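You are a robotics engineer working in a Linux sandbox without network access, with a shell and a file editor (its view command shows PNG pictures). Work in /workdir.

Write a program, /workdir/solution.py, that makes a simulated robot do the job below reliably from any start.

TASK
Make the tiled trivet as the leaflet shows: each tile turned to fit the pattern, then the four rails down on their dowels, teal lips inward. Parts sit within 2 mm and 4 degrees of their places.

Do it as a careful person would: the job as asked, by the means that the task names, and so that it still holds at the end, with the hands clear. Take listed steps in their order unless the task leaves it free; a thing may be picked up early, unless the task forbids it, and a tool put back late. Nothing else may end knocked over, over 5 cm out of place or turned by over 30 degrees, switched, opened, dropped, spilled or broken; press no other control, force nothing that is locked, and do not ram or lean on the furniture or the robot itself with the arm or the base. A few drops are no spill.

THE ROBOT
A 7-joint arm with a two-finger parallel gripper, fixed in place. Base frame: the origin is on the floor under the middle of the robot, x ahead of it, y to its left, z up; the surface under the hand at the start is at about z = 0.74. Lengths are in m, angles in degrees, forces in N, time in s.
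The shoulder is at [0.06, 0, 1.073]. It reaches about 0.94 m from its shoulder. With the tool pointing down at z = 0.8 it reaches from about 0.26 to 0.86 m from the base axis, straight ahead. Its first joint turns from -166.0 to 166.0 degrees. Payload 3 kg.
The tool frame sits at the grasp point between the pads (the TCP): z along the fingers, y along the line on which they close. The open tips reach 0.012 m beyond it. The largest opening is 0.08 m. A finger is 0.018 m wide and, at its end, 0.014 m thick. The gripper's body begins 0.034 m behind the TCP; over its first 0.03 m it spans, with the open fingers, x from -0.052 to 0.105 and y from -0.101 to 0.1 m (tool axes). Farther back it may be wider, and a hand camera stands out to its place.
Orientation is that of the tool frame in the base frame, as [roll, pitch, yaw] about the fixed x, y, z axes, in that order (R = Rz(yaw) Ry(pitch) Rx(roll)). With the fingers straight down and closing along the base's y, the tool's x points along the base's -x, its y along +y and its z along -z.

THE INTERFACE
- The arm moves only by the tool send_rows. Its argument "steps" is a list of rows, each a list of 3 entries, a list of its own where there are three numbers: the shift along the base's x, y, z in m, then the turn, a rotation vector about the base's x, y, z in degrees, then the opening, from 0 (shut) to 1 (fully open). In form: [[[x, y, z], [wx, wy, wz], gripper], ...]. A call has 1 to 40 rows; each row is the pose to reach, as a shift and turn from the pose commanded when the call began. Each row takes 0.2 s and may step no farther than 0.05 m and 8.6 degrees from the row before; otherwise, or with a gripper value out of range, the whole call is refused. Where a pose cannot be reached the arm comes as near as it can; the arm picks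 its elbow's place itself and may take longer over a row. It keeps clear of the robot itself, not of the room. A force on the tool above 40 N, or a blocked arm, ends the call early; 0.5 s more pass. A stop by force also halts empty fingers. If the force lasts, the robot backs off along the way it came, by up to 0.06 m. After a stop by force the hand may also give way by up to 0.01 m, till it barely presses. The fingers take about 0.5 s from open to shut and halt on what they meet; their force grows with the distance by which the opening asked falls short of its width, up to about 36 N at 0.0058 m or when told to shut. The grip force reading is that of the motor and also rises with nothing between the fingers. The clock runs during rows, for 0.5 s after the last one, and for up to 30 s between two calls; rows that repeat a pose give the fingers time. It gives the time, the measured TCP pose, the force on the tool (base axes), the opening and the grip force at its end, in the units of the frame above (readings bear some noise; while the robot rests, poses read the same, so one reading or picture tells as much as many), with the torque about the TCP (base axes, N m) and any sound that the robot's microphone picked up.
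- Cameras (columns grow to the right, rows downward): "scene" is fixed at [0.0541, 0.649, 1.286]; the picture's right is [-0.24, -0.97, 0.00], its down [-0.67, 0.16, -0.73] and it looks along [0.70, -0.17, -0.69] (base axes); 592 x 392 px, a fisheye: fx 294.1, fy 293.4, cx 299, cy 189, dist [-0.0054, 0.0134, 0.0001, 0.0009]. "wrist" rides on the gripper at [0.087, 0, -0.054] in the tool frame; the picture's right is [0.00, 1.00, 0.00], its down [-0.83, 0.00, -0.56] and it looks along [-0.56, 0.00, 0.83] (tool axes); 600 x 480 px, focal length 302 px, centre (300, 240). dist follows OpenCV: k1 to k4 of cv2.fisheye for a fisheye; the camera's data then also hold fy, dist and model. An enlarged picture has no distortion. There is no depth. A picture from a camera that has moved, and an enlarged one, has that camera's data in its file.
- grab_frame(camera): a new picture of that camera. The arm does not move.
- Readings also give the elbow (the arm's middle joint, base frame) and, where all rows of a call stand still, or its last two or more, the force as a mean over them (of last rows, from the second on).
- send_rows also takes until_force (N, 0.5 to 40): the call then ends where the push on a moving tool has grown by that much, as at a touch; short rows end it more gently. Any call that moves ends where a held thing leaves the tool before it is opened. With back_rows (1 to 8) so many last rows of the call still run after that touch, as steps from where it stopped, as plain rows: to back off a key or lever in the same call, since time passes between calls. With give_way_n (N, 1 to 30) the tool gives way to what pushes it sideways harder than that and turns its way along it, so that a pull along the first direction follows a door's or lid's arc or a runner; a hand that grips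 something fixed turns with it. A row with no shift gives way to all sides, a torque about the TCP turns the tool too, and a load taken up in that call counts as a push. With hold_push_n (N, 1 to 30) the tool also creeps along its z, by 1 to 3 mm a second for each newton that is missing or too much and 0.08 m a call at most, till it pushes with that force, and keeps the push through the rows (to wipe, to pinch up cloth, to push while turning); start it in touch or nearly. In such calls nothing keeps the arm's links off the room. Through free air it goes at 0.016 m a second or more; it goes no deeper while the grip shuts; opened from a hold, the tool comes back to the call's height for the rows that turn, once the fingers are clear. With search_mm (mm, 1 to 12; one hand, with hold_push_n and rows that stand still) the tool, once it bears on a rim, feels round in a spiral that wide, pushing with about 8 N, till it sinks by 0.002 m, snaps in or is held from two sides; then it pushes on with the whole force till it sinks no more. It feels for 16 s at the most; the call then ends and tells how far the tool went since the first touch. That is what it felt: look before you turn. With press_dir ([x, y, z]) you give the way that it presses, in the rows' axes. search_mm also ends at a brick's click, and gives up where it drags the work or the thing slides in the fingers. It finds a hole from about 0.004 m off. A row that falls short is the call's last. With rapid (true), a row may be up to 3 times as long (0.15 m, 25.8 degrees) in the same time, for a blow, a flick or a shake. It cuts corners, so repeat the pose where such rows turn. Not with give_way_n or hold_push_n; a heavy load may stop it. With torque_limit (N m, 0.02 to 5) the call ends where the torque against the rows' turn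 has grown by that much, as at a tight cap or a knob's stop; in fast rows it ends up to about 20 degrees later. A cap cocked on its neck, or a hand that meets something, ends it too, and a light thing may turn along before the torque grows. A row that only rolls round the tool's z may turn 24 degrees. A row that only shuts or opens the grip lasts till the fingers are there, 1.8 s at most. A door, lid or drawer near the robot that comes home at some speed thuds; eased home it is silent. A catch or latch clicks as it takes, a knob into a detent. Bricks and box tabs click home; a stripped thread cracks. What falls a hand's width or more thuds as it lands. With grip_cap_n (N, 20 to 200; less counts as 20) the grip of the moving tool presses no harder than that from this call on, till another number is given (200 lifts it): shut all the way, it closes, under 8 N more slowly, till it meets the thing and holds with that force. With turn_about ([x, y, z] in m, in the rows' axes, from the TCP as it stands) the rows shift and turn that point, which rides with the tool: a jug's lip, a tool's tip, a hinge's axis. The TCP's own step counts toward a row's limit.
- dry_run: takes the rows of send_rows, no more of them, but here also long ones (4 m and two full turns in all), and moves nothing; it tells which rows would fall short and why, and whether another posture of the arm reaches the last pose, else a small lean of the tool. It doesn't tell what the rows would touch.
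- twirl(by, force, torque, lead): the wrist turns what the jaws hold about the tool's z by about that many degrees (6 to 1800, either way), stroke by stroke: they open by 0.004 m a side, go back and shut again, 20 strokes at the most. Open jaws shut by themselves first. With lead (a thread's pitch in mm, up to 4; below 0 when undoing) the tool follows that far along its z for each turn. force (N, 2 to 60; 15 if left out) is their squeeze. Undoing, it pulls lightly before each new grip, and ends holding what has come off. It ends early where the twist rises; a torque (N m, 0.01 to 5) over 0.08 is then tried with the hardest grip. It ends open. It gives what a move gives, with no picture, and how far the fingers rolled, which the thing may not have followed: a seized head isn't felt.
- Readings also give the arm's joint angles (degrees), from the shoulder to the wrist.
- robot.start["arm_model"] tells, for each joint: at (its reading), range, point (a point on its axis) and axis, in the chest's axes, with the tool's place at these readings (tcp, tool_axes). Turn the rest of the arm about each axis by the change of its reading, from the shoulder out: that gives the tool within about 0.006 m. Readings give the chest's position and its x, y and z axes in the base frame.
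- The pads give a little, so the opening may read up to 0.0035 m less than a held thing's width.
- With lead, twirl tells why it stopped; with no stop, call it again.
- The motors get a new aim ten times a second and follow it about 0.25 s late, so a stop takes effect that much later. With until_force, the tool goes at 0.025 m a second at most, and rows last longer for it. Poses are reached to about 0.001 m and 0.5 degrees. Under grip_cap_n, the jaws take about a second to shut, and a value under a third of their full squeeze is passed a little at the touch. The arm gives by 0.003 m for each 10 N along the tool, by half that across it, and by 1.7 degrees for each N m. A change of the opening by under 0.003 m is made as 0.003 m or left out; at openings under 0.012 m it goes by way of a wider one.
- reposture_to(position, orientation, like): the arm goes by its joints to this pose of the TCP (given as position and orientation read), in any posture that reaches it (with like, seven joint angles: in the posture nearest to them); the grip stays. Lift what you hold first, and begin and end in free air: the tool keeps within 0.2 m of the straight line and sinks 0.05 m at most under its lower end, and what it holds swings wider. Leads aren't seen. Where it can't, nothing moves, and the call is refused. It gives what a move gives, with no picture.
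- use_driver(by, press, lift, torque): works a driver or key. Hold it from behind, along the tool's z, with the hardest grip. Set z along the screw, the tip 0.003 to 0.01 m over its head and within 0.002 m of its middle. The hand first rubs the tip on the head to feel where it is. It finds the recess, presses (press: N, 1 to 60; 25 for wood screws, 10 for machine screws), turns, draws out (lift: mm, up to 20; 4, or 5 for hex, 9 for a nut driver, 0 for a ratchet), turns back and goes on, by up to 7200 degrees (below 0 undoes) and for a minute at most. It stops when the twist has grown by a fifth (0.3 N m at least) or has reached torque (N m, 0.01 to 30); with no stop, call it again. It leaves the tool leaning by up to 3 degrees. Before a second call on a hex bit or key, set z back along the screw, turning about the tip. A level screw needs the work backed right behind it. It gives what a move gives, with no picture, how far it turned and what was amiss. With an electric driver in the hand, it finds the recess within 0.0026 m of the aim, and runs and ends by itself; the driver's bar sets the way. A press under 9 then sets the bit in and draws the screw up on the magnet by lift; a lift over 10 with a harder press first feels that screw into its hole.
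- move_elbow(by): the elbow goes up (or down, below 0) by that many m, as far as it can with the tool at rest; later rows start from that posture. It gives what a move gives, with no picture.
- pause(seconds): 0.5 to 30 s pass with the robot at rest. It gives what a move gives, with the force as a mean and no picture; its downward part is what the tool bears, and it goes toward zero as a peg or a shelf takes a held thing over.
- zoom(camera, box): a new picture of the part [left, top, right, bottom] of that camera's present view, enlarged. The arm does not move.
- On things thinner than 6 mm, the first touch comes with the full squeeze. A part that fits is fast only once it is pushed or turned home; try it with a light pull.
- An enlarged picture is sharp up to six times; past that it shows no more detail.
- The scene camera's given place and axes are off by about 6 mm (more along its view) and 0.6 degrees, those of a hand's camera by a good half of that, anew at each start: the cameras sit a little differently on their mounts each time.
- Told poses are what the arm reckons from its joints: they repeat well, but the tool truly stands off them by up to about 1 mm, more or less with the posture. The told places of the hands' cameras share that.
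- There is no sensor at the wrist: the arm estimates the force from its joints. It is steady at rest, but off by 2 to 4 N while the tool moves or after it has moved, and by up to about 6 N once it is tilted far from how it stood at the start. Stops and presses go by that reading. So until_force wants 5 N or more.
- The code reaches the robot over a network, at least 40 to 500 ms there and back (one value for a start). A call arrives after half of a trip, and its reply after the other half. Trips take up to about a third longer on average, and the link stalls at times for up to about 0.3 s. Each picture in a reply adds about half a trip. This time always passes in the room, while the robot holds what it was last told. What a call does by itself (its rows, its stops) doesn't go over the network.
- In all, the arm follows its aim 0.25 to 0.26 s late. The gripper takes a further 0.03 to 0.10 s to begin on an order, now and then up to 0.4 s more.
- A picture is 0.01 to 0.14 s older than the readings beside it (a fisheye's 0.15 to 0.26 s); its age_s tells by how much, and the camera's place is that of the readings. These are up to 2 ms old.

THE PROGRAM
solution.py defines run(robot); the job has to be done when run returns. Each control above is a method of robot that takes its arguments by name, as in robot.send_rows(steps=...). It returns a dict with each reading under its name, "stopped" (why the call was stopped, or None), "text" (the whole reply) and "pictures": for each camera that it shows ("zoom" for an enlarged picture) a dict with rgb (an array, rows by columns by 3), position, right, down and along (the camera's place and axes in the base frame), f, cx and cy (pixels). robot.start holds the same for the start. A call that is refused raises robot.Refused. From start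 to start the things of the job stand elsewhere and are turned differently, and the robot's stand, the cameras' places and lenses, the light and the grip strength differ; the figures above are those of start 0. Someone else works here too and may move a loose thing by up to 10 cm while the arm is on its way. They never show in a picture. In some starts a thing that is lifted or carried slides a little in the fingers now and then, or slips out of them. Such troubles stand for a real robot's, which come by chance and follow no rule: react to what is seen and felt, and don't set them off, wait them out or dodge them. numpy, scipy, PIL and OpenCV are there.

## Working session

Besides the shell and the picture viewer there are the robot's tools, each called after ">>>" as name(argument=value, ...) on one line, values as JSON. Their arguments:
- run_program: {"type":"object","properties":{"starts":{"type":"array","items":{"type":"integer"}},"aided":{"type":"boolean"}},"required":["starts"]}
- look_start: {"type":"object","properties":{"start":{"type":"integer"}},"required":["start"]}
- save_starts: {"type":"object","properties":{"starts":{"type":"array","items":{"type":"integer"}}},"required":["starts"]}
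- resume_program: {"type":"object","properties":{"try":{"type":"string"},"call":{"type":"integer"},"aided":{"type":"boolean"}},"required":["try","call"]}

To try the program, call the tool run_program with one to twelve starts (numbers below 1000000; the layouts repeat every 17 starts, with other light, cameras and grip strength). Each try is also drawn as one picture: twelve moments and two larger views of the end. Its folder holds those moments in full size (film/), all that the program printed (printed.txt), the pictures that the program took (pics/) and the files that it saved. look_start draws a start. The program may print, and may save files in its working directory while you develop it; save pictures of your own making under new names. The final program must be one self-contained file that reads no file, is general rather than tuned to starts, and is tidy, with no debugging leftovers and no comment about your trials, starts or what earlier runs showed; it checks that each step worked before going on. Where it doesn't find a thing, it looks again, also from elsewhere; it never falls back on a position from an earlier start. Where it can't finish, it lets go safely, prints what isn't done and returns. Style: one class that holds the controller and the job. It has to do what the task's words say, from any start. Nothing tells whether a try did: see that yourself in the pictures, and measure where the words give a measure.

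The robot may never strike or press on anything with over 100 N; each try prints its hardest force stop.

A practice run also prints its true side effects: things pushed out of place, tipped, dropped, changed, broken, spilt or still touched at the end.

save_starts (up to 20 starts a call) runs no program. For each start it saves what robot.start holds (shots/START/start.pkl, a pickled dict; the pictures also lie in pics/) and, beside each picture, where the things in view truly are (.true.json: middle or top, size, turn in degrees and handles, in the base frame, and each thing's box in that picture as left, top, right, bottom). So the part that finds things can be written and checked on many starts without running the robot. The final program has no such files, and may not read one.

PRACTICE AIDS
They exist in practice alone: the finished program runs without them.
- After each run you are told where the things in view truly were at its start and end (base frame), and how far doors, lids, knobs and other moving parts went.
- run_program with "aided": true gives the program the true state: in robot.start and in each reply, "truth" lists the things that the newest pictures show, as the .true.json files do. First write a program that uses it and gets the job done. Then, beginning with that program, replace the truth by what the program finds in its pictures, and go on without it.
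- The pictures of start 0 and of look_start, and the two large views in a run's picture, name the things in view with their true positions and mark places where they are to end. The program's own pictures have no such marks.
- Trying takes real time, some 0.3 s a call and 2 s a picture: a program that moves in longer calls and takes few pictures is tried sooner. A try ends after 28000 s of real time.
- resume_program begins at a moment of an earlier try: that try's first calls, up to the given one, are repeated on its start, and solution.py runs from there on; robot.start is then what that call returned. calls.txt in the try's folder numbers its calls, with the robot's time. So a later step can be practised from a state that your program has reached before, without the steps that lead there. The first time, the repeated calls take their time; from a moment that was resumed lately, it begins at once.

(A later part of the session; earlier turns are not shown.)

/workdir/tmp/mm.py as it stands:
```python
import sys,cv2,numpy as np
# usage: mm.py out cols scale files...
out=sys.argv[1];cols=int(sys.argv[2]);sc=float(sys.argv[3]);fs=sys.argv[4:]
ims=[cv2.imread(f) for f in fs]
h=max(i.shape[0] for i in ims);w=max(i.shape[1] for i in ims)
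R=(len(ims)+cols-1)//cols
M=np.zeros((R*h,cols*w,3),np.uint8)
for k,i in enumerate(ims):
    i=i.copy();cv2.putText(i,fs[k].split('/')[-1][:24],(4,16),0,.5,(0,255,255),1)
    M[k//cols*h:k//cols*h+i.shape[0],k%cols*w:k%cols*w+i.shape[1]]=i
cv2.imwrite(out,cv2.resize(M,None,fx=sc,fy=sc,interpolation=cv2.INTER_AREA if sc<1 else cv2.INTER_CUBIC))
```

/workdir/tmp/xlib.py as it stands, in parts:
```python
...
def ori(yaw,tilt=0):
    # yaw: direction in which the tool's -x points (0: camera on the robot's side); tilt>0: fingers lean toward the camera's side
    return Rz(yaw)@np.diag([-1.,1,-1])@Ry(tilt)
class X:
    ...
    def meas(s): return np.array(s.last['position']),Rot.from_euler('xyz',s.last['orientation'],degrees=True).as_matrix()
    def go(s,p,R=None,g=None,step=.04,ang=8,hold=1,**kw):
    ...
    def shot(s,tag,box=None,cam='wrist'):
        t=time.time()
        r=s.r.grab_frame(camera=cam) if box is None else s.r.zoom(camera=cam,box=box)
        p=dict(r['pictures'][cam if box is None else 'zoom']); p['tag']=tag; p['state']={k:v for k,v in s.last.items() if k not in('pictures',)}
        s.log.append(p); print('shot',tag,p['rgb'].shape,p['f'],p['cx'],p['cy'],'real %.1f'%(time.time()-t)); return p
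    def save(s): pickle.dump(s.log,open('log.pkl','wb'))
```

>>> run_program(starts=[17,18,19,21,23,26])

```text
start 17: the program ran to its end; ended at 7 s after 5 calls; force stops 0; side effects: none; picture: runs/006_start17/film.png
truly, at the start (base frame, m): blue tile middle [0.658, 0.1, 0.754], turned -142.0 degrees; green tile middle [0.734, 0.264, 0.754], turned -58.0 degrees; green tile middle [0.655, 0.334, 0.754], turned -138.0 degrees; blue tile middle [0.575, 0.295, 0.754], turned -103.0 degrees; green tile middle [0.849, 0.248, 0.753], turned 21.0 degrees; yellow tile middle [0.71, 0.168, 0.754], turned 43.0 degrees; yellow tile middle [0.794, 0.191, 0.753], turned -27.0 degrees; green tile middle [0.795, 0.345, 0.754], turned 134.0 degrees; blue tile middle [0.655, 0.223, 0.754], turned 138.0 degrees; green tile middle [0.544, 0.223, 0.754], turned 133.0 degrees; green tile middle [0.721, 0.365, 0.754], turned 44.0 degrees; blue tile middle [0.6, 0.168, 0.754], turned -133.0 degrees; long rail middle [0.353, 0.613, 0.756], turned 33.0 degrees; long rail middle [0.296, 0.753, 0.756], turned 44.0 degrees; short rail middle [0.295, 0.667, 0.756], turned -137.0 degrees; short rail middle [0.213, 0.754, 0.756], turned -137.0 degrees
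truly, at the end (base frame, m): blue tile middle [0.658, 0.1, 0.754], turned -142.0 degrees; green tile middle [0.734, 0.264, 0.754], turned -58.0 degrees; green tile middle [0.655, 0.334, 0.754], turned -138.0 degrees; blue tile middle [0.575, 0.295, 0.754], turned -103.0 degrees; green tile middle [0.849, 0.248, 0.753], turned 21.0 degrees; yellow tile middle [0.71, 0.168, 0.754], turned 43.0 degrees; yellow tile middle [0.794, 0.191, 0.753], turned -27.0 degrees; green tile middle [0.795, 0.345, 0.754], turned 134.0 degrees; blue tile middle [0.655, 0.223, 0.754], turned 138.0 degrees; green tile middle [0.544, 0.223, 0.754], turned 133.0 degrees; green tile middle [0.721, 0.365, 0.754], turned 44.0 degrees; blue tile middle [0.6, 0.168, 0.754], turned -133.0 degrees; long rail middle [0.353, 0.613, 0.756], turned 33.0 degrees; long rail middle [0.296, 0.753, 0.756], turned 44.0 degrees; short rail middle [0.295, 0.667, 0.756], turned -137.0 degrees; short rail middle [0.213, 0.754, 0.756], turned -137.0 degrees
go [0.4086 0.2613 1.2   ] err [-0.1 -0.2  0.3] [0. 0. 0.] None [34.8, -22.6, 1.7, 123.1, 0.6, 79.5, 36.4] F [-0.2, 0.3, -0.8] w 0.08 0.0 t 1.8 real 2.5
go [0.46 0.   1.25] err [-0.1 -0.  -0.3] [-0.1  -0.    0.22] None [24.9, -21.2, -19.8, 111.1, -5.8, 100.9, 6.4] F [-1.3, 0.2, -0.8] w 0.08 0.0 t 4.2 real 3.3
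shot survey0 (480, 600, 3) 301.5 300.0 240.0 real 2.3
go [0.3428 0.2828 1.25  ] err [-0.3  0.1  0.3] [-0.14 -0.14  0.14] None [43.9, -19.7, 1.0, 111.2, 0.1, 100.6, -0.3] F [0.0, -0.6, 0.8] w 0.08 0.1 t 6.8 real 4.0
shot survey45 (480, 600, 3) 301.5 300.0 240.0 real 3.1

start 18: the program ran to its end; ended at 7 s after 5 calls; force stops 0; side effects: none; picture: runs/006_start18/film.png
truly, at the start (base frame, m): blue tile middle [0.496, -0.388, 0.754], turned 2.0 degrees; green tile middle [0.652, -0.31, 0.754], turned 0.0 degrees; green tile middle [0.652, -0.232, 0.754], turned 177.0 degrees; blue tile middle [0.574, -0.232, 0.754], turned 180.0 degrees; green tile middle [0.86, -0.365, 0.745], turned 83.0 degrees; yellow tile middle [0.574, -0.388, 0.754], turned -2.0 degrees; yellow tile middle [0.704, -0.417, 0.754], turned 24.0 degrees; green tile middle [0.73, -0.31, 0.754], turned -2.0 degrees; blue tile middle [0.574, -0.31, 0.754], turned 93.0 degrees; green tile middle [0.496, -0.232, 0.754], turned 88.0 degrees; green tile middle [0.73, -0.232, 0.754], turned -177.0 degrees; blue tile middle [0.496, -0.31, 0.754], turned -178.0 degrees; long rail middle [0.634, 0.184, 0.756], turned -172.0 degrees; long rail middle [0.618, 0.303, 0.756], turned -172.0 degrees; short rail middle [0.626, 0.244, 0.756], turned -172.0 degrees; short rail middle [0.61, 0.362, 0.756], turned -172.0 degrees
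truly, at the end (base frame, m): blue tile middle [0.496, -0.388, 0.754], turned 2.0 degrees; green tile middle [0.652, -0.31, 0.754], turned 0.0 degrees; green tile middle [0.652, -0.232, 0.754], turned 177.0 degrees; blue tile middle [0.574, -0.232, 0.754], turned 180.0 degrees; green tile middle [0.86, -0.365, 0.745], turned 83.0 degrees; yellow tile middle [0.574, -0.388, 0.754], turned -2.0 degrees; yellow tile middle [0.704, -0.417, 0.754], turned 24.0 degrees; green tile middle [0.73, -0.31, 0.754], turned -2.0 degrees; blue tile middle [0.574, -0.31, 0.754], turned 93.0 degrees; green tile middle [0.496, -0.232, 0.754], turned 88.0 degrees; green tile middle [0.73, -0.232, 0.754], turned -177.0 degrees; blue tile middle [0.496, -0.31, 0.754], turned -178.0 degrees; long rail middle [0.634, 0.184, 0.756], turned -172.0 degrees; long rail middle [0.618, 0.303, 0.756], turned -172.0 degrees; short rail middle [0.626, 0.244, 0.756], turned -172.0 degrees; short rail middle [0.61, 0.362, 0.756], turned -172.0 degrees
go [0.4028 0.2704 1.2   ] err [-0.6  0.4 -0.1] [0. 0. 0.] None [36.4, -22.4, 1.6, 123.0, 0.6, 79.4, 37.8] F [0.2, -1.6, -1.1] w 0.0801 0.0 t 1.8 real 2.5
go [0.46 0.   1.25] err [-0.2 -0.4  0.2] [ 0.1  -0.   -0.22] None [25.9, -21.4, -20.7, 111.1, -5.9, 100.9, 7.0] F [1.5, -2.2, -0.9] w 0.0801 0.0 t 4.5 real 3.6
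shot survey0 (480, 600, 3) 301.5 300.0 240.0 real 2.0
go [0.3428 0.2828 1.25  ] err [0.1 0.1 0. ] [-0.14  0.   -0.08] None [44.6, -19.7, 0.4, 111.2, 0.0, 100.6, 0.0] F [1.2, -1.3, -1.4] w 0.0801 0.1 t 7.2 real 3.4
shot survey45 (480, 600, 3) 301.5 300.0 240.0 real 3.5

start 19: the program ran to its end; ended at 8 s after 5 calls; force stops 0; side effects: none; picture: runs/006_start19/film.png
truly, at the start (base frame, m): blue tile middle [0.493, -0.383, 0.754], turned 2.0 degrees; green tile middle [0.649, -0.305, 0.754], turned 0.0 degrees; green tile middle [0.649, -0.227, 0.754], turned 177.0 degrees; blue tile middle [0.571, -0.227, 0.754], turned 179.0 degrees; green tile middle [0.78, -0.367, 0.75], turned -3.0 degrees; yellow tile middle [0.571, -0.383, 0.754], turned -2.0 degrees; yellow tile middle [0.686, -0.417, 0.754], turned 137.0 degrees; green tile middle [0.727, -0.305, 0.754], turned -2.0 degrees; blue tile middle [0.571, -0.305, 0.754], turned 93.0 degrees; green tile middle [0.49, -0.185, 0.753], turned -140.0 degrees; green tile middle [0.724, -0.212, 0.754], turned -173.0 degrees; blue tile middle [0.489, -0.266, 0.754], turned 120.0 degrees; long rail middle [0.666, 0.176, 0.756], turned -171.0 degrees; long rail middle [0.646, 0.294, 0.756], turned -171.0 degrees; short rail middle [0.656, 0.235, 0.756], turned -171.0 degrees; short rail middle [0.636, 0.353, 0.756], turned -171.0 degrees
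truly, at the end (base frame, m): blue tile middle [0.493, -0.383, 0.754], turned 2.0 degrees; green tile middle [0.649, -0.305, 0.754], turned 0.0 degrees; green tile middle [0.649, -0.227, 0.754], turned 177.0 degrees; blue tile middle [0.571, -0.227, 0.754], turned 179.0 degrees; green tile middle [0.78, -0.367, 0.75], turned -3.0 degrees; yellow tile middle [0.571, -0.383, 0.754], turned -2.0 degrees; yellow tile middle [0.686, -0.417, 0.754], turned 137.0 degrees; green tile middle [0.727, -0.305, 0.754], turned -2.0 degrees; blue tile middle [0.571, -0.305, 0.754], turned 93.0 degrees; green tile middle [0.49, -0.185, 0.753], turned -140.0 degrees; green tile middle [0.724, -0.212, 0.754], turned -173.0 degrees; blue tile middle [0.489, -0.266, 0.754], turned 120.0 degrees; long rail middle [0.666, 0.176, 0.756], turned -171.0 degrees; long rail middle [0.646, 0.294, 0.756], turned -171.0 degrees; short rail middle [0.656, 0.235, 0.756], turned -171.0 degrees; short rail middle [0.636, 0.353, 0.756], turned -171.0 degrees
go [ 0.4474 -0.1875  1.2   ] err [-0.7  0.3  0. ] [0. 0. 0.] None [12.9, -28.4, -31.0, 123.6, -14.3, 81.6, -12.8] F [0.0, -0.2, -0.8] w 0.0799 0.1 t 2.1 real 2.6
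go [0.46 0.   1.25] err [-0.7  0.4  0. ] [0.2  0.1  0.06] None [19.0, -20.6, -15.2, 111.2, -4.1, 100.8, 4.8] F [0.3, -0.6, -0.6] w 0.0799 0.2 t 4.3 real 2.6
shot survey0 (480, 600, 3) 301.5 300.0 240.0 real 2.3
go [0.3428 0.2828 1.25  ] err [-0.7  0.8  0.1] [ 0.07 -0.07  0.1 ] None [38.3, -19.9, 5.5, 111.3, 1.5, 100.4, -1.7] F [0.2, -0.6, 0.1] w 0.0799 0.0 t 7.6 real 4.3
shot survey45 (480, 600, 3) 301.5 300.0 240.0 real 3.0

start 21: the program ran to its end; ended at 9 s after 5 calls; force stops 0; side effects: none; picture: runs/006_start21/film.png
truly, at the start (base frame, m): blue tile middle [0.61, 0.154, 0.753], turned 119.0 degrees; green tile middle [0.639, 0.349, 0.754], turned 45.0 degrees; green tile middle [0.592, 0.405, 0.754], turned -88.0 degrees; blue tile middle [0.529, 0.349, 0.754], turned -136.0 degrees; green tile middle [0.748, 0.525, 0.745], turned -97.0 degrees; yellow tile middle [0.639, 0.239, 0.754], turned 43.0 degrees; yellow tile middle [0.734, 0.269, 0.752], turned 3.0 degrees; green tile middle [0.72, 0.405, 0.754], turned -151.0 degrees; blue tile middle [0.584, 0.294, 0.754], turned 138.0 degrees; green tile middle [0.474, 0.294, 0.754], turned 133.0 degrees; green tile middle [0.639, 0.46, 0.754], turned -132.0 degrees; blue tile middle [0.529, 0.239, 0.754], turned -133.0 degrees; long rail middle [0.274, 0.697, 0.756], turned -137.0 degrees; long rail middle [0.192, 0.785, 0.756], turned -137.0 degrees; short rail middle [0.233, 0.741, 0.756], turned -137.0 degrees; short rail middle [0.152, 0.829, 0.756], turned -137.0 degrees
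truly, at the end (base frame, m): blue tile middle [0.61, 0.154, 0.753], turned 119.0 degrees; green tile middle [0.639, 0.349, 0.754], turned 45.0 degrees; green tile middle [0.592, 0.405, 0.754], turned -88.0 degrees; blue tile middle [0.529, 0.349, 0.754], turned -136.0 degrees; green tile middle [0.748, 0.525, 0.745], turned -97.0 degrees; yellow tile middle [0.639, 0.239, 0.754], turned 43.0 degrees; yellow tile middle [0.734, 0.269, 0.752], turned 3.0 degrees; green tile middle [0.72, 0.405, 0.754], turned -151.0 degrees; blue tile middle [0.584, 0.294, 0.754], turned 138.0 degrees; green tile middle [0.474, 0.294, 0.754], turned 133.0 degrees; green tile middle [0.639, 0.46, 0.754], turned -132.0 degrees; blue tile middle [0.529, 0.239, 0.754], turned -133.0 degrees; long rail middle [0.274, 0.697, 0.756], turned -137.0 degrees; long rail middle [0.192, 0.785, 0.756], turned -137.0 degrees; short rail middle [0.233, 0.741, 0.756], turned -137.0 degrees; short rail middle [0.152, 0.829, 0.756], turned -137.0 degrees
go [0.0513 0.4093 1.2   ] err [-0.3 -0.8  0.2] [0. 0. 0.] None [66.2, -29.3, 19.8, 126.9, 9.7, 81.1, 82.1] F [1.3, 0.4, -0.2] w 0.08 0.1 t 1.8 real 2.6
go [0.46 0.   1.25] err [0.  0.  0.2] [ 0.1   0.1  -0.12] None [55.5, -29.0, -41.6, 110.5, -15.1, 103.4, 17.5] F [2.0, -0.7, -1.1] w 0.08 0.1 t 5.8 real 4.4
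shot survey0 (480, 600, 3) 301.5 300.0 240.0 real 3.0
go [0.3428 0.2828 1.25  ] err [-0.2 -0.1 -0.1] [-0.14  0.14 -0.2 ] None [75.1, -22.0, -23.9, 111.0, -7.0, 101.3, 8.3] F [1.4, 0.4, -1.1] w 0.08 0.1 t 8.6 real 3.7
shot survey45 (480, 600, 3) 301.5 300.0 240.0 real 1.6

start 23: the program ran to its end; ended at 7 s after 5 calls; force stops 0; side effects: none; picture: runs/006_start23/film.png
truly, at the start (base frame, m): blue tile middle [0.493, -0.383, 0.754], turned 2.0 degrees; green tile middle [0.649, -0.305, 0.754], turned 0.0 degrees; green tile middle [0.649, -0.227, 0.754], turned 177.0 degrees; blue tile middle [0.576, -0.201, 0.754], turned -19.0 degrees; green tile middle [0.742, -0.405, 0.754], turned -117.0 degrees; yellow tile middle [0.571, -0.383, 0.754], turned -2.0 degrees; yellow tile middle [0.649, -0.383, 0.754], turned 88.0 degrees; green tile middle [0.727, -0.305, 0.754], turned -2.0 degrees; blue tile middle [0.571, -0.305, 0.754], turned 93.0 degrees; green tile middle [0.497, -0.24, 0.754], turned 80.0 degrees; green tile middle [0.759, -0.238, 0.754], turned -79.0 degrees; blue tile middle [0.493, -0.305, 0.754], turned -178.0 degrees; long rail middle [0.659, 0.198, 0.756], turned -166.0 degrees; long rail middle [0.63, 0.314, 0.756], turned -166.0 degrees; short rail middle [0.644, 0.256, 0.756], turned -166.0 degrees; short rail middle [0.616, 0.372, 0.756], turned -166.0 degrees
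truly, at the end (base frame, m): blue tile middle [0.493, -0.383, 0.754], turned 2.0 degrees; green tile middle [0.649, -0.305, 0.754], turned 0.0 degrees; green tile middle [0.649, -0.227, 0.754], turned 177.0 degrees; blue tile middle [0.576, -0.201, 0.754], turned -19.0 degrees; green tile middle [0.742, -0.405, 0.754], turned -117.0 degrees; yellow tile middle [0.571, -0.383, 0.754], turned -2.0 degrees; yellow tile middle [0.649, -0.383, 0.754], turned 88.0 degrees; green tile middle [0.727, -0.305, 0.754], turned -2.0 degrees; blue tile middle [0.571, -0.305, 0.754], turned 93.0 degrees; green tile middle [0.497, -0.24, 0.754], turned 80.0 degrees; green tile middle [0.759, -0.238, 0.754], turned -79.0 degrees; blue tile middle [0.493, -0.305, 0.754], turned -178.0 degrees; long rail middle [0.659, 0.198, 0.756], turned -166.0 degrees; long rail middle [0.63, 0.314, 0.756], turned -166.0 degrees; short rail middle [0.644, 0.256, 0.756], turned -166.0 degrees; short rail middle [0.616, 0.372, 0.756], turned -166.0 degrees
go [ 0.3607 -0.2509  1.2   ] err [-0.1  0.   0.3] [-0.  -0.1 -0. ] None [-20.4, -31.8, -15.2, 129.5, -7.9, 81.4, -31.9] F [0.2, 0.4, -2.5] w 0.08 0.0 t 1.4 real 1.9
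go [0.46 0.   1.25] err [-0.3  0.3  0.1] [-0.  -0.1 -0.1] None [-9.7, -20.1, 7.8, 111.3, 2.2, 100.5, -2.3] F [1.0, 0.6, -1.8] w 0.08 0.1 t 3.9 real 3.5
shot survey0 (480, 600, 3) 301.5 300.0 240.0 real 2.1
go [0.3428 0.2828 1.25  ] err [-0.4  0.2  0.5] [-0.07 -0.07 -0.18] None [8.7, -23.3, 28.5, 111.0, 8.8, 101.5, -9.8] F [1.0, 1.1, -1.2] w 0.08 0.0 t 6.8 real 3.5
shot survey45 (480, 600, 3) 301.5 300.0 240.0 real 3.2

start 26: the program ran to its end; ended at 8 s after 5 calls; force stops 0; side effects: none; picture: runs/006_start26/film.png
truly, at the start (base frame, m): blue tile middle [0.705, 0.074, 0.754], turned -44.0 degrees; green tile middle [0.73, 0.247, 0.754], turned -136.0 degrees; green tile middle [0.69, 0.298, 0.754], turned -138.0 degrees; blue tile middle [0.635, 0.243, 0.754], turned -136.0 degrees; green tile middle [0.907, 0.214, 0.751], turned 95.0 degrees; yellow tile middle [0.775, 0.116, 0.754], turned -62.0 degrees; yellow tile middle [0.8, 0.188, 0.754], turned 133.0 degrees; green tile middle [0.8, 0.298, 0.754], turned 43.0 degrees; blue tile middle [0.69, 0.188, 0.754], turned 138.0 degrees; green tile middle [0.58, 0.188, 0.754], turned 133.0 degrees; green tile middle [0.745, 0.354, 0.754], turned -132.0 degrees; blue tile middle [0.635, 0.133, 0.754], turned -133.0 degrees; long rail middle [0.41, 0.581, 0.756], turned -133.0 degrees; long rail middle [0.321, 0.662, 0.756], turned -133.0 degrees; short rail middle [0.408, 0.665, 0.756], turned 46.0 degrees; short rail middle [0.277, 0.702, 0.756], turned -133.0 degrees
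truly, at the end (base frame, m): blue tile middle [0.705, 0.074, 0.754], turned -44.0 degrees; green tile middle [0.73, 0.247, 0.754], turned -136.0 degrees; green tile middle [0.69, 0.298, 0.754], turned -138.0 degrees; blue tile middle [0.635, 0.243, 0.754], turned -136.0 degrees; green tile middle [0.907, 0.214, 0.751], turned 95.0 degrees; yellow tile middle [0.775, 0.116, 0.754], turned -62.0 degrees; yellow tile middle [0.8, 0.188, 0.754], turned 133.0 degrees; green tile middle [0.8, 0.298, 0.754], turned 43.0 degrees; blue tile middle [0.69, 0.188, 0.754], turned 138.0 degrees; green tile middle [0.58, 0.188, 0.754], turned 133.0 degrees; green tile middle [0.745, 0.354, 0.754], turned -132.0 degrees; blue tile middle [0.635, 0.133, 0.754], turned -133.0 degrees; long rail middle [0.41, 0.581, 0.756], turned -133.0 degrees; long rail middle [0.321, 0.662, 0.756], turned -133.0 degrees; short rail middle [0.408, 0.665, 0.756], turned 46.0 degrees; short rail middle [0.277, 0.702, 0.756], turned -133.0 degrees
go [ 0.5298 -0.0071  1.2   ] err [-0.1  0.  -0.3] [0. 0. 0.] None [0.3, -16.6, -1.0, 117.6, -0.3, 78.9, -0.6] F [-1.3, -0.1, 1.3] w 0.0799 0.0 t 1.8 real 2.4
go [0.46 0.   1.25] err [0.  0.2 0. ] [ 0.1  -0.1  -0.02] None [0.6, -19.8, -0.5, 111.4, -0.1, 100.3, 0.2] F [0.5, 1.1, 0.3] w 0.0799 0.0 t 3.8 real 2.3
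shot survey0 (480, 600, 3) 301.5 300.0 240.0 real 2.3
go [0.3428 0.2828 1.25  ] err [-0.3  0.4  0.3] [ 0.14 -0.14 -0.2 ] None [19.8, -21.5, 20.1, 111.3, 5.9, 100.7, -6.5] F [1.8, 1.4, 0.2] w 0.0799 0.1 t 7.5 real 4.5
shot survey45 (480, 600, 3) 301.5 300.0 240.0 real 3.8
```

```bash
cd /workdir; python3 tmp/mm.py tmp/a.png 4 0.66 $(for s in 17 18 19 21 23 26; do ls runs/006_start$s/pics/*wrist.png | grep -v 000_; done)
```

```text
(no output)
```

View /workdir/tmp/a.png

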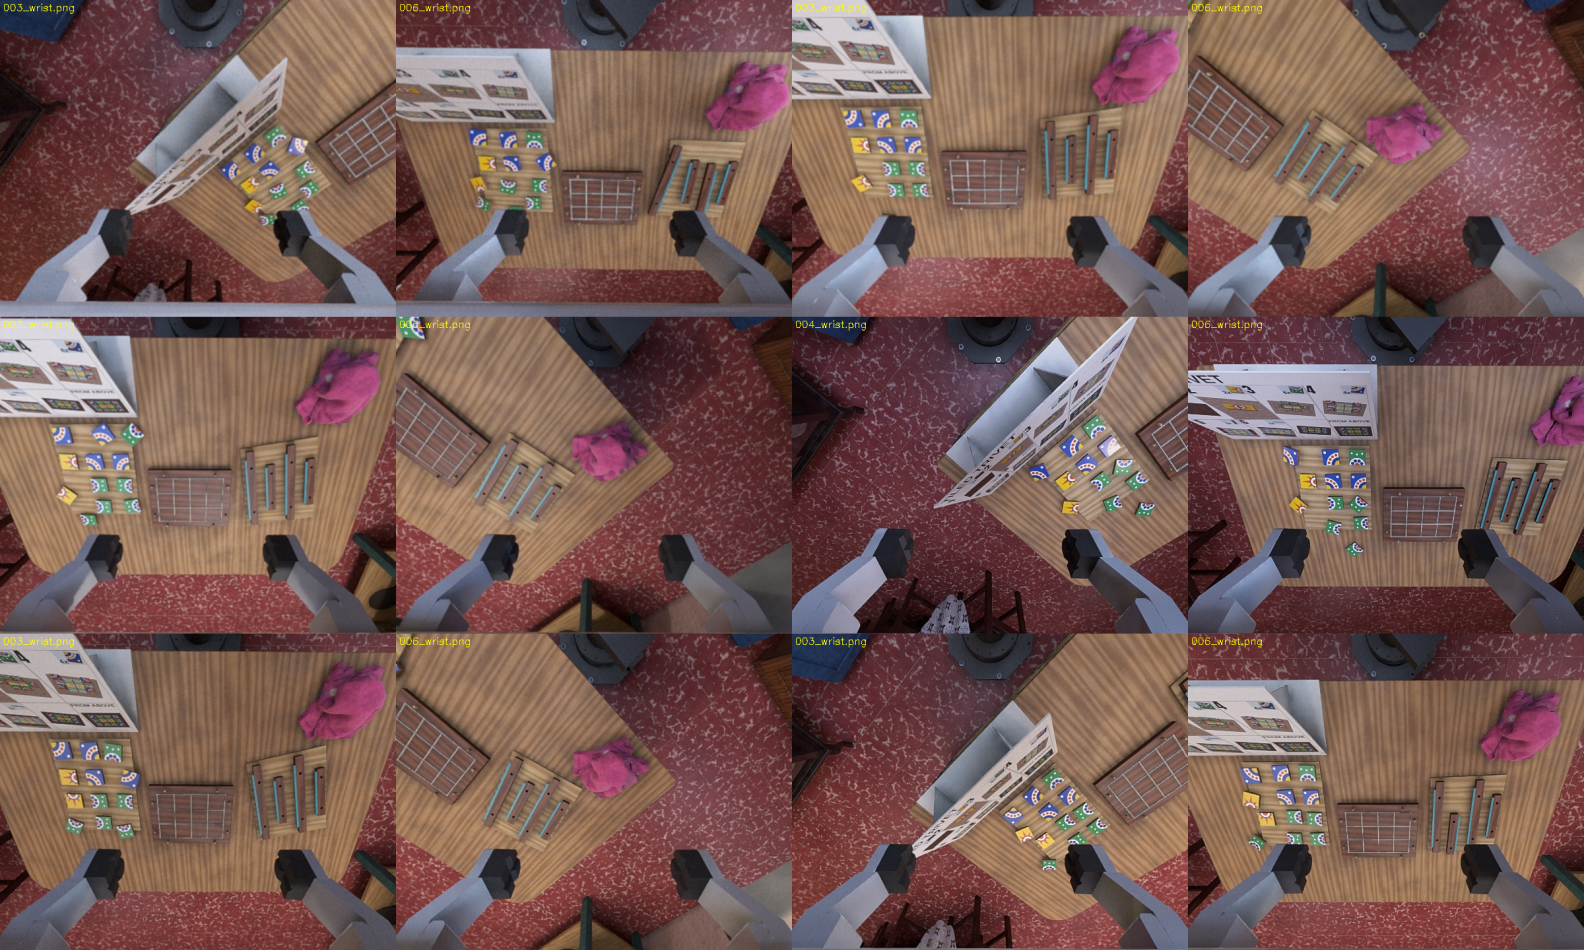

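```bash
cd /workdir; cat > tmp/mnt.py <<'E'
import pickle,numpy as np,glob
from scipy.spatial.transform import Rotation as Rot
def fk(m,q):
    R=np.eye(3);t=np.zeros(3)
    for a,p,d in zip(m['axis'],m['point'],np.array(q)-m['at']):
        r=Rot.from_rotvec(np.array(a)/np.linalg.norm(a)*d,degrees=True).as_matrix();p=np.array(p)
        t=t+R@(p-r@p);R=R@r
    return R@m['tcp']+t,R@np.array(m['tool_axes']).T
for s in [0,1,2,3,4,5,6,13]:
    d=pickle.load(open(f'shots/{s}/start.pkl','rb'));p=d['pictures']['wrist'];R=Rot.from_euler('xyz',d['orientation'],degrees=True).as_matrix()
    print(s,(R.T@(p['position']-d['position'])).round(4),(R.T@p['along']).round(3),p['f'],p['cx'],p['cy'],d['arm_model']['point'][0],d['chest position'])
for f in sorted(glob.glob('runs/006*/log.pkl')):
    p=pickle.load(open(f,'rb'))[0];d=p['state'];R=Rot.from_euler('xyz',d['orientation'],degrees=True).as_matrix()
    print(f,(R.T@(p['position']-d['position'])).round(4),(R.T@p['along']).round(3),p['f'],p['cx'],p['cy'],set(p)-{'rgb','state','tag','position','right','down','along','f','cx','cy'})
d=pickle.load(open(f'shots/13/start.pkl','rb'));m=d['arm_model']
for p in pickle.load(open('runs/005_start13/log.pkl','rb'))[::4]:
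    st=p['state'];t,R=fk(m,st['joint angles']);R0=Rot.from_euler('xyz',st['orientation'],degrees=True).as_matrix()
    print(((t+st['chest position']-st['position'])*1e3).round(1),np.degrees(Rot.from_matrix(R@R0.T).magnitude()).round(2))
E
python3 tmp/mnt.py
```

```text
0 [ 0.0865 -0.0002 -0.0542] [-0.562  0.     0.827] 301.5 300.0 240.0 [0.06, 0.0, 0.0] [0.0001, -0.0, 1.0732]
1 [ 0.0866 -0.0005 -0.0542] [-0.562  0.001  0.827] 301.5 300.0 240.0 [0.06, 0.0, 0.0] [-0.0, -0.0001, 1.073]
2 [ 0.0866  0.0002 -0.0539] [-0.564  0.001  0.826] 301.5 300.0 240.0 [0.06, 0.0, 0.0] [0.0, -0.0, 1.0729]
3 [ 0.0866  0.0002 -0.0542] [-0.562 -0.     0.827] 301.5 300.0 240.0 [0.06, 0.0, 0.0] [-0.0, 0.0001, 1.0729]
4 [ 0.0867 -0.0001 -0.0543] [-0.563 -0.002  0.827] 301.5 300.0 240.0 [0.06, 0.0, 0.0] [-0.0, -0.0, 1.0728]
5 [ 0.0865  0.0002 -0.0542] [-0.562 -0.     0.827] 301.5 300.0 240.0 [0.06, 0.0, 0.0] [-0.0002, 0.0001, 1.0731]
6 [ 0.0866  0.0002 -0.0542] [-0.562  0.001  0.827] 301.5 300.0 240.0 [0.06, 0.0, 0.0] [-0.0001, 0.0003, 1.073]
13 [ 0.0867  0.0001 -0.0543] [-0.561 -0.     0.828] 301.5 300.0 240.0 [0.06, 0.0, 0.0] [-0.0001, -0.0001, 1.0732]
runs/006_start17/log.pkl [ 0.0856 -0.0001 -0.0526] [-0.562 -0.003  0.827] 301.5 300.0 240.0 {'age_s'}
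runs/006_start18/log.pkl [ 0.0865  0.0004 -0.0543] [-0.563 -0.001  0.827] 301.5 300.0 240.0 {'age_s'}
runs/006_start19/log.pkl [ 0.0836 -0.0004 -0.0505] [-0.562  0.001  0.827] 301.5 300.0 240.0 {'age_s'}
runs/006_start21/log.pkl [ 0.0869 -0.0004 -0.0541] [-0.563 -0.002  0.826] 301.5 300.0 240.0 {'age_s'}
runs/006_start23/log.pkl [ 0.0867 -0.0001 -0.0542] [-0.562 -0.001  0.827] 301.5 300.0 240.0 {'age_s'}
runs/006_start26/log.pkl [ 0.0865  0.0002 -0.0542] [-0.562 -0.001  0.827] 301.5 300.0 240.0 {'age_s'}
[-0.1 -0.7 -0.1] 0.09
[-0.4  0.1 -0.1] 0.02
[-0.4  0.1 -0. ] 0.07
[-0.4 -0.8 -0.4] 0.07
[-0.3 -0.3  0.3] 0.09
[-0.2  0.1 -0.2] 0.05
[ 0.1 -0.9  0.1] 0.12
```

```bash
cd /workdir; cat tmp/xlib.py > solution.py; cat >> solution.py <<'E'
def sync(x):
    x.p,_=x.meas()
def run(robot):
    x=X(robot)
    x.go(x.p+[0,0,.17]); x.go([.55,.08,1.1],ori(0),g=0)
    x.go([.70,.106,.80],hold=3)
    x.go([.70,.106,.765],until_force=6,step=.002,hold=0); sync(x)
    r=robot.pause(seconds=.5); print(r['text'])
    x.go([.70,.106,.82])
    x.go([.57,.08,.82]); x.go([.57,.08,.758],hold=2)
    x.go([.60,.08,.758],until_force=12,step=.003,hold=0); sync(x)
    x.go([.56,.08,.76]); x.go([.56,.08,.86])
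    # tile
    x.go([.649,-.283,.86],ori(-2),g=.75); x.go([.649,-.283,.81],hold=2); x.shot('pre')
    x.go([.649,-.283,.7665],step=.015,hold=2); x.shot('down')
    x.go(x.p,g=0,hold=3); x.shot('shut')
    x.go([.649,-.283,.80],step=.015,hold=2); x.shot('lift')
    x.go([.70,.106,.80],ori(0),step=.03,hold=2); x.shot('hover')
    x.go([.70,.106,.7815],step=.01,hold=2); x.shot('low')
    x.go(x.p,g=.70,hold=2); x.shot('open')
    x.go([.70,.106,.85],hold=2); x.shot('after')
    # rail
    x.go([.64,.3665,.85],ori(-5),g=.55); x.go([.64,.3665,.81],hold=2); x.shot('rpre')
    x.go([.64,.3665,.769],step=.015,hold=2)
    x.go(x.p,g=0,hold=3); x.shot('rshut')
    x.go([.64,.3665,.82],step=.015,hold=2); x.shot('rlift')
    x.go([.70,.0803+.11775-.0035,.82],ori(-.1),step=.03,hold=2); x.shot('rhover')
    x.go(x.p+[0,0,-.024],step=.01,hold=2); x.shot('rlow')
    for k in range(9): x.go(x.p+[0,0,-.002],hold=2)
    x.shot('rdown')
    x.go(x.p,g=.5,hold=2); x.go(x.p+[0,0,.07],hold=2); x.shot('rafter')
    # leaflet
    x.go([.55,-.10,.93],ori(0,0),g=0); x.go([.55,-.10,1.04]);x.go([.40,-.10,1.06]);x.go([.33,-.10,1.06])
    x.go([.33,-.10,.97],until_force=6,step=.003,hold=0); sync(x)
    x.go([.33,-.10,1.1])
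    x.save()
E
```

```text
(no output)
```

>>> run_program(starts=[13])

```text
start 13: the program ran to its end; ended at 82 s after 59 calls; force stops 1, the hardest at 40 N; side effects: none; picture: runs/007_start13/film.png
truly, at the start (base frame, m): blue tile middle [0.493, -0.283, 0.754], turned 2.0 degrees; green tile middle [0.649, -0.205, 0.754], turned 0.0 degrees; green tile middle [0.649, -0.127, 0.754], turned 177.0 degrees; blue tile middle [0.57, -0.095, 0.754], turned -15.0 degrees; green tile middle [0.742, -0.318, 0.754], turned 93.0 degrees; yellow tile middle [0.571, -0.283, 0.754], turned -2.0 degrees; yellow tile middle [0.649, -0.283, 0.754], turned 88.0 degrees; green tile middle [0.727, -0.205, 0.754], turned -2.0 degrees; blue tile middle [0.567, -0.216, 0.754], turned 179.0 degrees; green tile middle [0.493, -0.127, 0.754], turned 88.0 degrees; green tile middle [0.745, -0.128, 0.754], turned -68.0 degrees; blue tile middle [0.493, -0.205, 0.754], turned -178.0 degrees; long rail middle [0.634, 0.307, 0.756], turned 175.0 degrees; long rail middle [0.645, 0.426, 0.756], turned 175.0 degrees; short rail middle [0.64, 0.366, 0.756], turned 175.0 degrees; short rail middle [0.65, 0.486, 0.756], turned 175.0 degrees
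truly, at the end (base frame, m): blue tile middle [0.493, -0.283, 0.754], turned 2.0 degrees; green tile middle [0.649, -0.205, 0.754], turned 0.0 degrees; green tile middle [0.649, -0.127, 0.754], turned 177.0 degrees; blue tile middle [0.57, -0.095, 0.754], turned -15.0 degrees; green tile middle [0.742, -0.318, 0.754], turned 93.0 degrees; yellow tile middle [0.571, -0.283, 0.754], turned -2.0 degrees; yellow tile middle [0.701, 0.106, 0.767], turned 89.0 degrees; green tile middle [0.727, -0.205, 0.754], turned -2.0 degrees; blue tile middle [0.567, -0.216, 0.754], turned 179.0 degrees; green tile middle [0.493, -0.127, 0.754], turned 88.0 degrees; green tile middle [0.745, -0.128, 0.754], turned -68.0 degrees; blue tile middle [0.493, -0.205, 0.754], turned -178.0 degrees; long rail middle [0.634, 0.307, 0.756], turned 175.0 degrees; long rail middle [0.645, 0.426, 0.756], turned 175.0 degrees; short rail middle [0.701, 0.195, 0.78], turned -180.0 degrees; short rail middle [0.65, 0.486, 0.756], turned 175.0 degrees
, 2.3, 3.3] w 0.0302 29.7 t 54.8 real 3.4
go [0.7    0.1946 0.79  ] err [0.  1.  2.6] [0.2 0.3 0.2] None [27.3, 44.0, -11.4, 97.6, 12.9, 39.9, 8.9] F [-0.9, 3.4, 6.6] w 0.0302 29.6 t 56.0 real 2.2
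go [0.7    0.1946 0.788 ] err [0.4 1.  4.6] [0.2 0.2 0.2] None [27.4, 44.1, -11.4, 97.4, 12.8, 39.9, 9.0] F [-1.6, 1.3, 8.9] w 0.0302 30.0 t 57.2 real 2.1
go [0.7    0.1946 0.786 ] err [0.6 1.  6.7] [0.3 0.2 0.2] None [27.3, 44.1, -11.4, 97.4, 12.9, 39.9, 8.9] F [-3.7, 2.2, 13.2] w 0.0302 30.5 t 58.4 real 2.3
go [0.7    0.1946 0.784 ] err [0.8 1.  8.6] [0.3 0.  0.3] None [28.4, 44.3, -12.6, 97.5, 14.3, 39.8, 8.0] F [-3.1, 2.1, 16.5] w 0.0302 30.4 t 59.5 real 2.4
go [0.7    0.1946 0.782 ] err [ 1.1  1.3 10.2] [ 0.4 -0.1  0.3] None [28.4, 44.4, -12.6, 97.4, 14.4, 39.6, 8.0] F [-4.2, 1.9, 19.7] w 0.0302 29.6 t 60.7 real 3.5
go [0.7    0.1946 0.78  ] err [ 1.8  1.5 11.1] [ 0.4 -0.2  0.3] None [28.4, 44.5, -12.6, 97.3, 14.4, 39.5, 8.0] F [-4.2, 2.7, 20.0] w 0.0302 29.8 t 61.9 real 1.9
go [0.7    0.1946 0.778 ] err [ 2.4  1.7 11.3] [ 0.5 -0.3  0.3] None [28.2, 44.8, -12.4, 97.2, 14.5, 39.2, 7.9] F [-2.6, 3.6, 20.8] w 0.0299 29.9 t 63.0 real 2.2
shot rdown (480, 600, 3) 301.5 300.0 240.0 real 1.4
go [0.7    0.1946 0.778 ] err [ 2.6  1.5 11.2] [ 0.5 -0.3  0.2] None [28.2, 44.7, -12.4, 97.3, 14.4, 39.1, 8.0] F [1.1, 1.8, -1.4] w 0.0398 0.1 t 65.0 real 2.2
go [0.7    0.1946 0.848 ] err [ 0.2  0.2 -1. ] [0.1 0.3 0.2] None [29.2, 38.2, -13.8, 98.8, 12.4, 44.8, 9.2] F [-0.2, 1.7, -0.4] w 0.0398 0.0 t 66.4 real 2.6
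shot rafter (480, 600, 3) 301.5 300.0 240.0 real 1.3
go [ 0.55 -0.1   0.93] err [-0.3  0.5 -0.8] [0.1 0.3 0.1] None [14.0, 4.8, -25.4, 136.4, 3.4, 39.6, -14.1] F [-1.4, 2.0, -0.4] w 0.0 23.2 t 69.1 real 2.5
go [ 0.55 -0.1   1.04] err [-0.9  0.5 -0.5] [0.1 0.3 0.1] None [13.7, -6.7, -24.7, 130.4, -3.3, 55.9, -9.2] F [1.4, 1.6, -1.4] w 0.0 23.6 t 70.5 real 1.4
go [ 0.4  -0.1   1.06] err [-0.1  0.8 -0.5] [0.1 0.2 0.1] None [8.7, -37.1, -23.4, 152.7, -15.5, 63.1, -3.3] F [0.8, 1.7, -1.5] w 0.0 23.2 t 72.1 real 2.6
go [ 0.33 -0.1   1.06] err [-0.1  0.2 -0.9] [0.1 0.2 0.1] None [3.0, -52.4, -21.5, 161.7, -18.0, 69.9, -4.2] F [0.0, 2.0, -1.0] w 0.0 23.0 t 73.3 real 1.2
go [ 0.33 -0.1   0.97] err [ 0.3  0.8 -0.3] [0.1 0.3 0.1] None [1.9, -43.8, -26.5, 170.7, -22.9, 52.6, -3.5] F [1.6, 2.1, -0.5] w 0.0 23.3 t 80.1 real 7.1
go [ 0.33 -0.1   1.1 ] err [-0.8 -0.3 -0.5] [0.1 0.3 0.2] None [4.1, -53.9, -20.1, 156.5, -16.6, 76.4, -4.1] F [0.5, 2.7, 0.3] w 0.0 23.5 t 81.6 real 2.9
```

```bash
cd /workdir; head -48 runs/007_start13/printed.txt | sed 's/None \[[^]]*\]//; s/real.*//' | grep -v '^shot\|^chest\|^joint\|^elbow' | cut -c1-260; python3 tmp/mm.py tmp/a.png 5 0.64 $(ls runs/007_start13/pics/*wrist.png | grep -v 000_)
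```

```text
go [ 0.4146 -0.2524  1.1759] err [-0.3  0.1  0.4] [0. 0. 0.]  F [2.4, 2.0, -1.8] w 0.0801 0.1 t 1.8 
go [0.55 0.08 1.1 ] err [-0.1  0.7 -0.2] [-0.  0. -0.]  F [0.6, 2.0, -1.5] w 0.0 20.5 t 4.6 
go [0.7   0.106 0.8  ] err [-1.  -0.3  0. ] [ 0.1 -0.  -0. ]  F [0.9, 1.5, -2.0] w 0.0 20.2 t 7.5 
go [0.7   0.106 0.765] err [-0.4  0.3  6.9] [ 0.1 -0.  -0. ] stopped in row 17: the force on the tool changed by as much as was asked; the commanded pose now lies on the row's line, as far along as the tool got [20.2, 43.5, -11.2, 102.5, 13.5, 35.3, 0.9] F [1.
time: 12.6
position: [0.6997, 0.1063, 0.7719]
orientation: [179.9, 0.0, 180.0]
ft_force: [2.1, 2.0, -0.5]
mean force: [2.01, 1.96, -0.46]
moment: [-0.22, 0.4, 0.07]
grip_width: 0.0
gripper_force: 20.6
go [0.7   0.106 0.82 ] err [ 0.1 -0.5 -0.3] [ 0.1 -0.  -0. ]  F [-1.3, 4.8, 0.0] w 0.0 20.7 t 13.7 
go [0.57 0.08 0.82] err [ 0.   0.  -0.2] [ 0.1 -0.  -0. ]  F [1.4, 2.1, -2.8] w 0.0 20.3 t 15.3 
go [0.57  0.08  0.758] err [-0.1 -0.3 -0.6] [ 0.1  0.1 -0. ]  F [-1.0, 0.6, -0.9] w 0.0 20.6 t 16.7 
go [0.6   0.08  0.758] err [-7.  -1.   1.2] [ 0.1  0.2 -0. ] stopped in row 11: the force on the tool passed its limit at 40 N (the readings are from after the stop); the commanded pose is now the measured one [19.5, 32.8, -9.4, 126.7, 14.2, 21.6, -1.7] F [0.7
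go [0.56 0.08 0.76] err [-0.1  0.9 -0.8] [ 0.1  0.2 -0. ]  F [-1.1, 3.6, -2.1] w 0.0 0.1 t 20.4 
go [0.56 0.08 0.86] err [-0.6  0.2 -0.6] [ 0.1  0.2 -0. ]  F [-0.4, 2.3, -1.0] w 0.0 0.1 t 21.7 
go [ 0.649 -0.283  0.86 ] err [ 0.   0.6 -0.3] [-0.09  0.4   0.2 ]  F [0.4, 2.2, -1.0] w 0.0606 0.1 t 24.7 
go [ 0.649 -0.283  0.81 ] err [ 0.1  0.7 -0.6] [-0.09  0.4   0.2 ]  F [0.2, 2.1, -2.3] w 0.0606 0.1 t 26.0 
go [ 0.649  -0.283   0.7665] err [-0.4  0.9 -0.5] [-0.09  0.4   0.2 ]  F [-0.2, 2.5, -2.1] w 0.0606 0.1 t 27.8 
go [ 0.649  -0.283   0.7665] err [ 0.4  1.  -0.8] [-0.09  0.4   0.2 ]  F [-1.2, 1.9, -2.0] w 0.0468 29.8 t 29.5 
go [ 0.649 -0.283  0.8  ] err [-0.2  0.5 -0.4] [-0.09  0.4   0.2 ]  F [-0.5, 1.9, -2.3] w 0.0468 30.2 t 31.2 
go [0.7   0.106 0.8  ] err [-0.1  1.2 -0.4] [-0.   0.2  0.1]  F [0.9, 1.3, -1.7] w 0.0468 29.8 t 35.1 
go [0.7    0.106  0.7815] err [-0.5  0.8 -0.4] [-0.   0.2  0.1]  F [1.2, 1.3, -0.1] w 0.0468 30.0 t 36.6 
go [0.7    0.106  0.7815] err [-0.5  0.8 -0.3] [-0.   0.2  0.1]  F [1.2, 1.3, 0.4] w 0.0559 0.1 t 37.9 
go [0.7   0.106 0.85 ] err [ 0.   0.2 -0.6] [-0.   0.2  0.1]  F [0.7, 1.7, -2.4] w 0.0559 0.2 t 39.4 
go [0.64   0.3665 0.85  ] err [-0.8  1.1 -0.4] [-0.08  0.21  0.3 ]  F [0.7, 3.1, -1.3] w 0.0439 0.0 t 41.7 
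go [0.64   0.3665 0.81  ] err [-0.3  0.6 -0.5] [-0.08  0.21  0.3 ]  F [-1.2, 2.9, -3.3] w 0.0439 0.0 t 42.9 
go [0.64   0.3665 0.769 ] err [ 0.1  0.  -0.4] [-0.08  0.21  0.3 ]  F [0.6, 3.1, -1.8] w 0.0439 0.0 t 44.6 
go [0.64   0.3665 0.769 ] err [ 0.2 -0.1 -0.3] [-0.08  0.21  0.  ]  F [0.7, 3.9, -0.5] w 0.0302 29.5 t 46.2 
go [0.64   0.3665 0.82  ] err [-0.4  0.4 -0.4] [-0.08  0.21  0.  ]  F [0.9, 1.9, -2.0] w 0.0302 30.0 t 48.1 
go [0.7    0.1946 0.82  ] err [-0.5  0.8 -0.4] [ 0.1  0.3 -0.3]  F [-1.2, -0.1, -0.9] w 0.0302 29.8 t 50.6 
```

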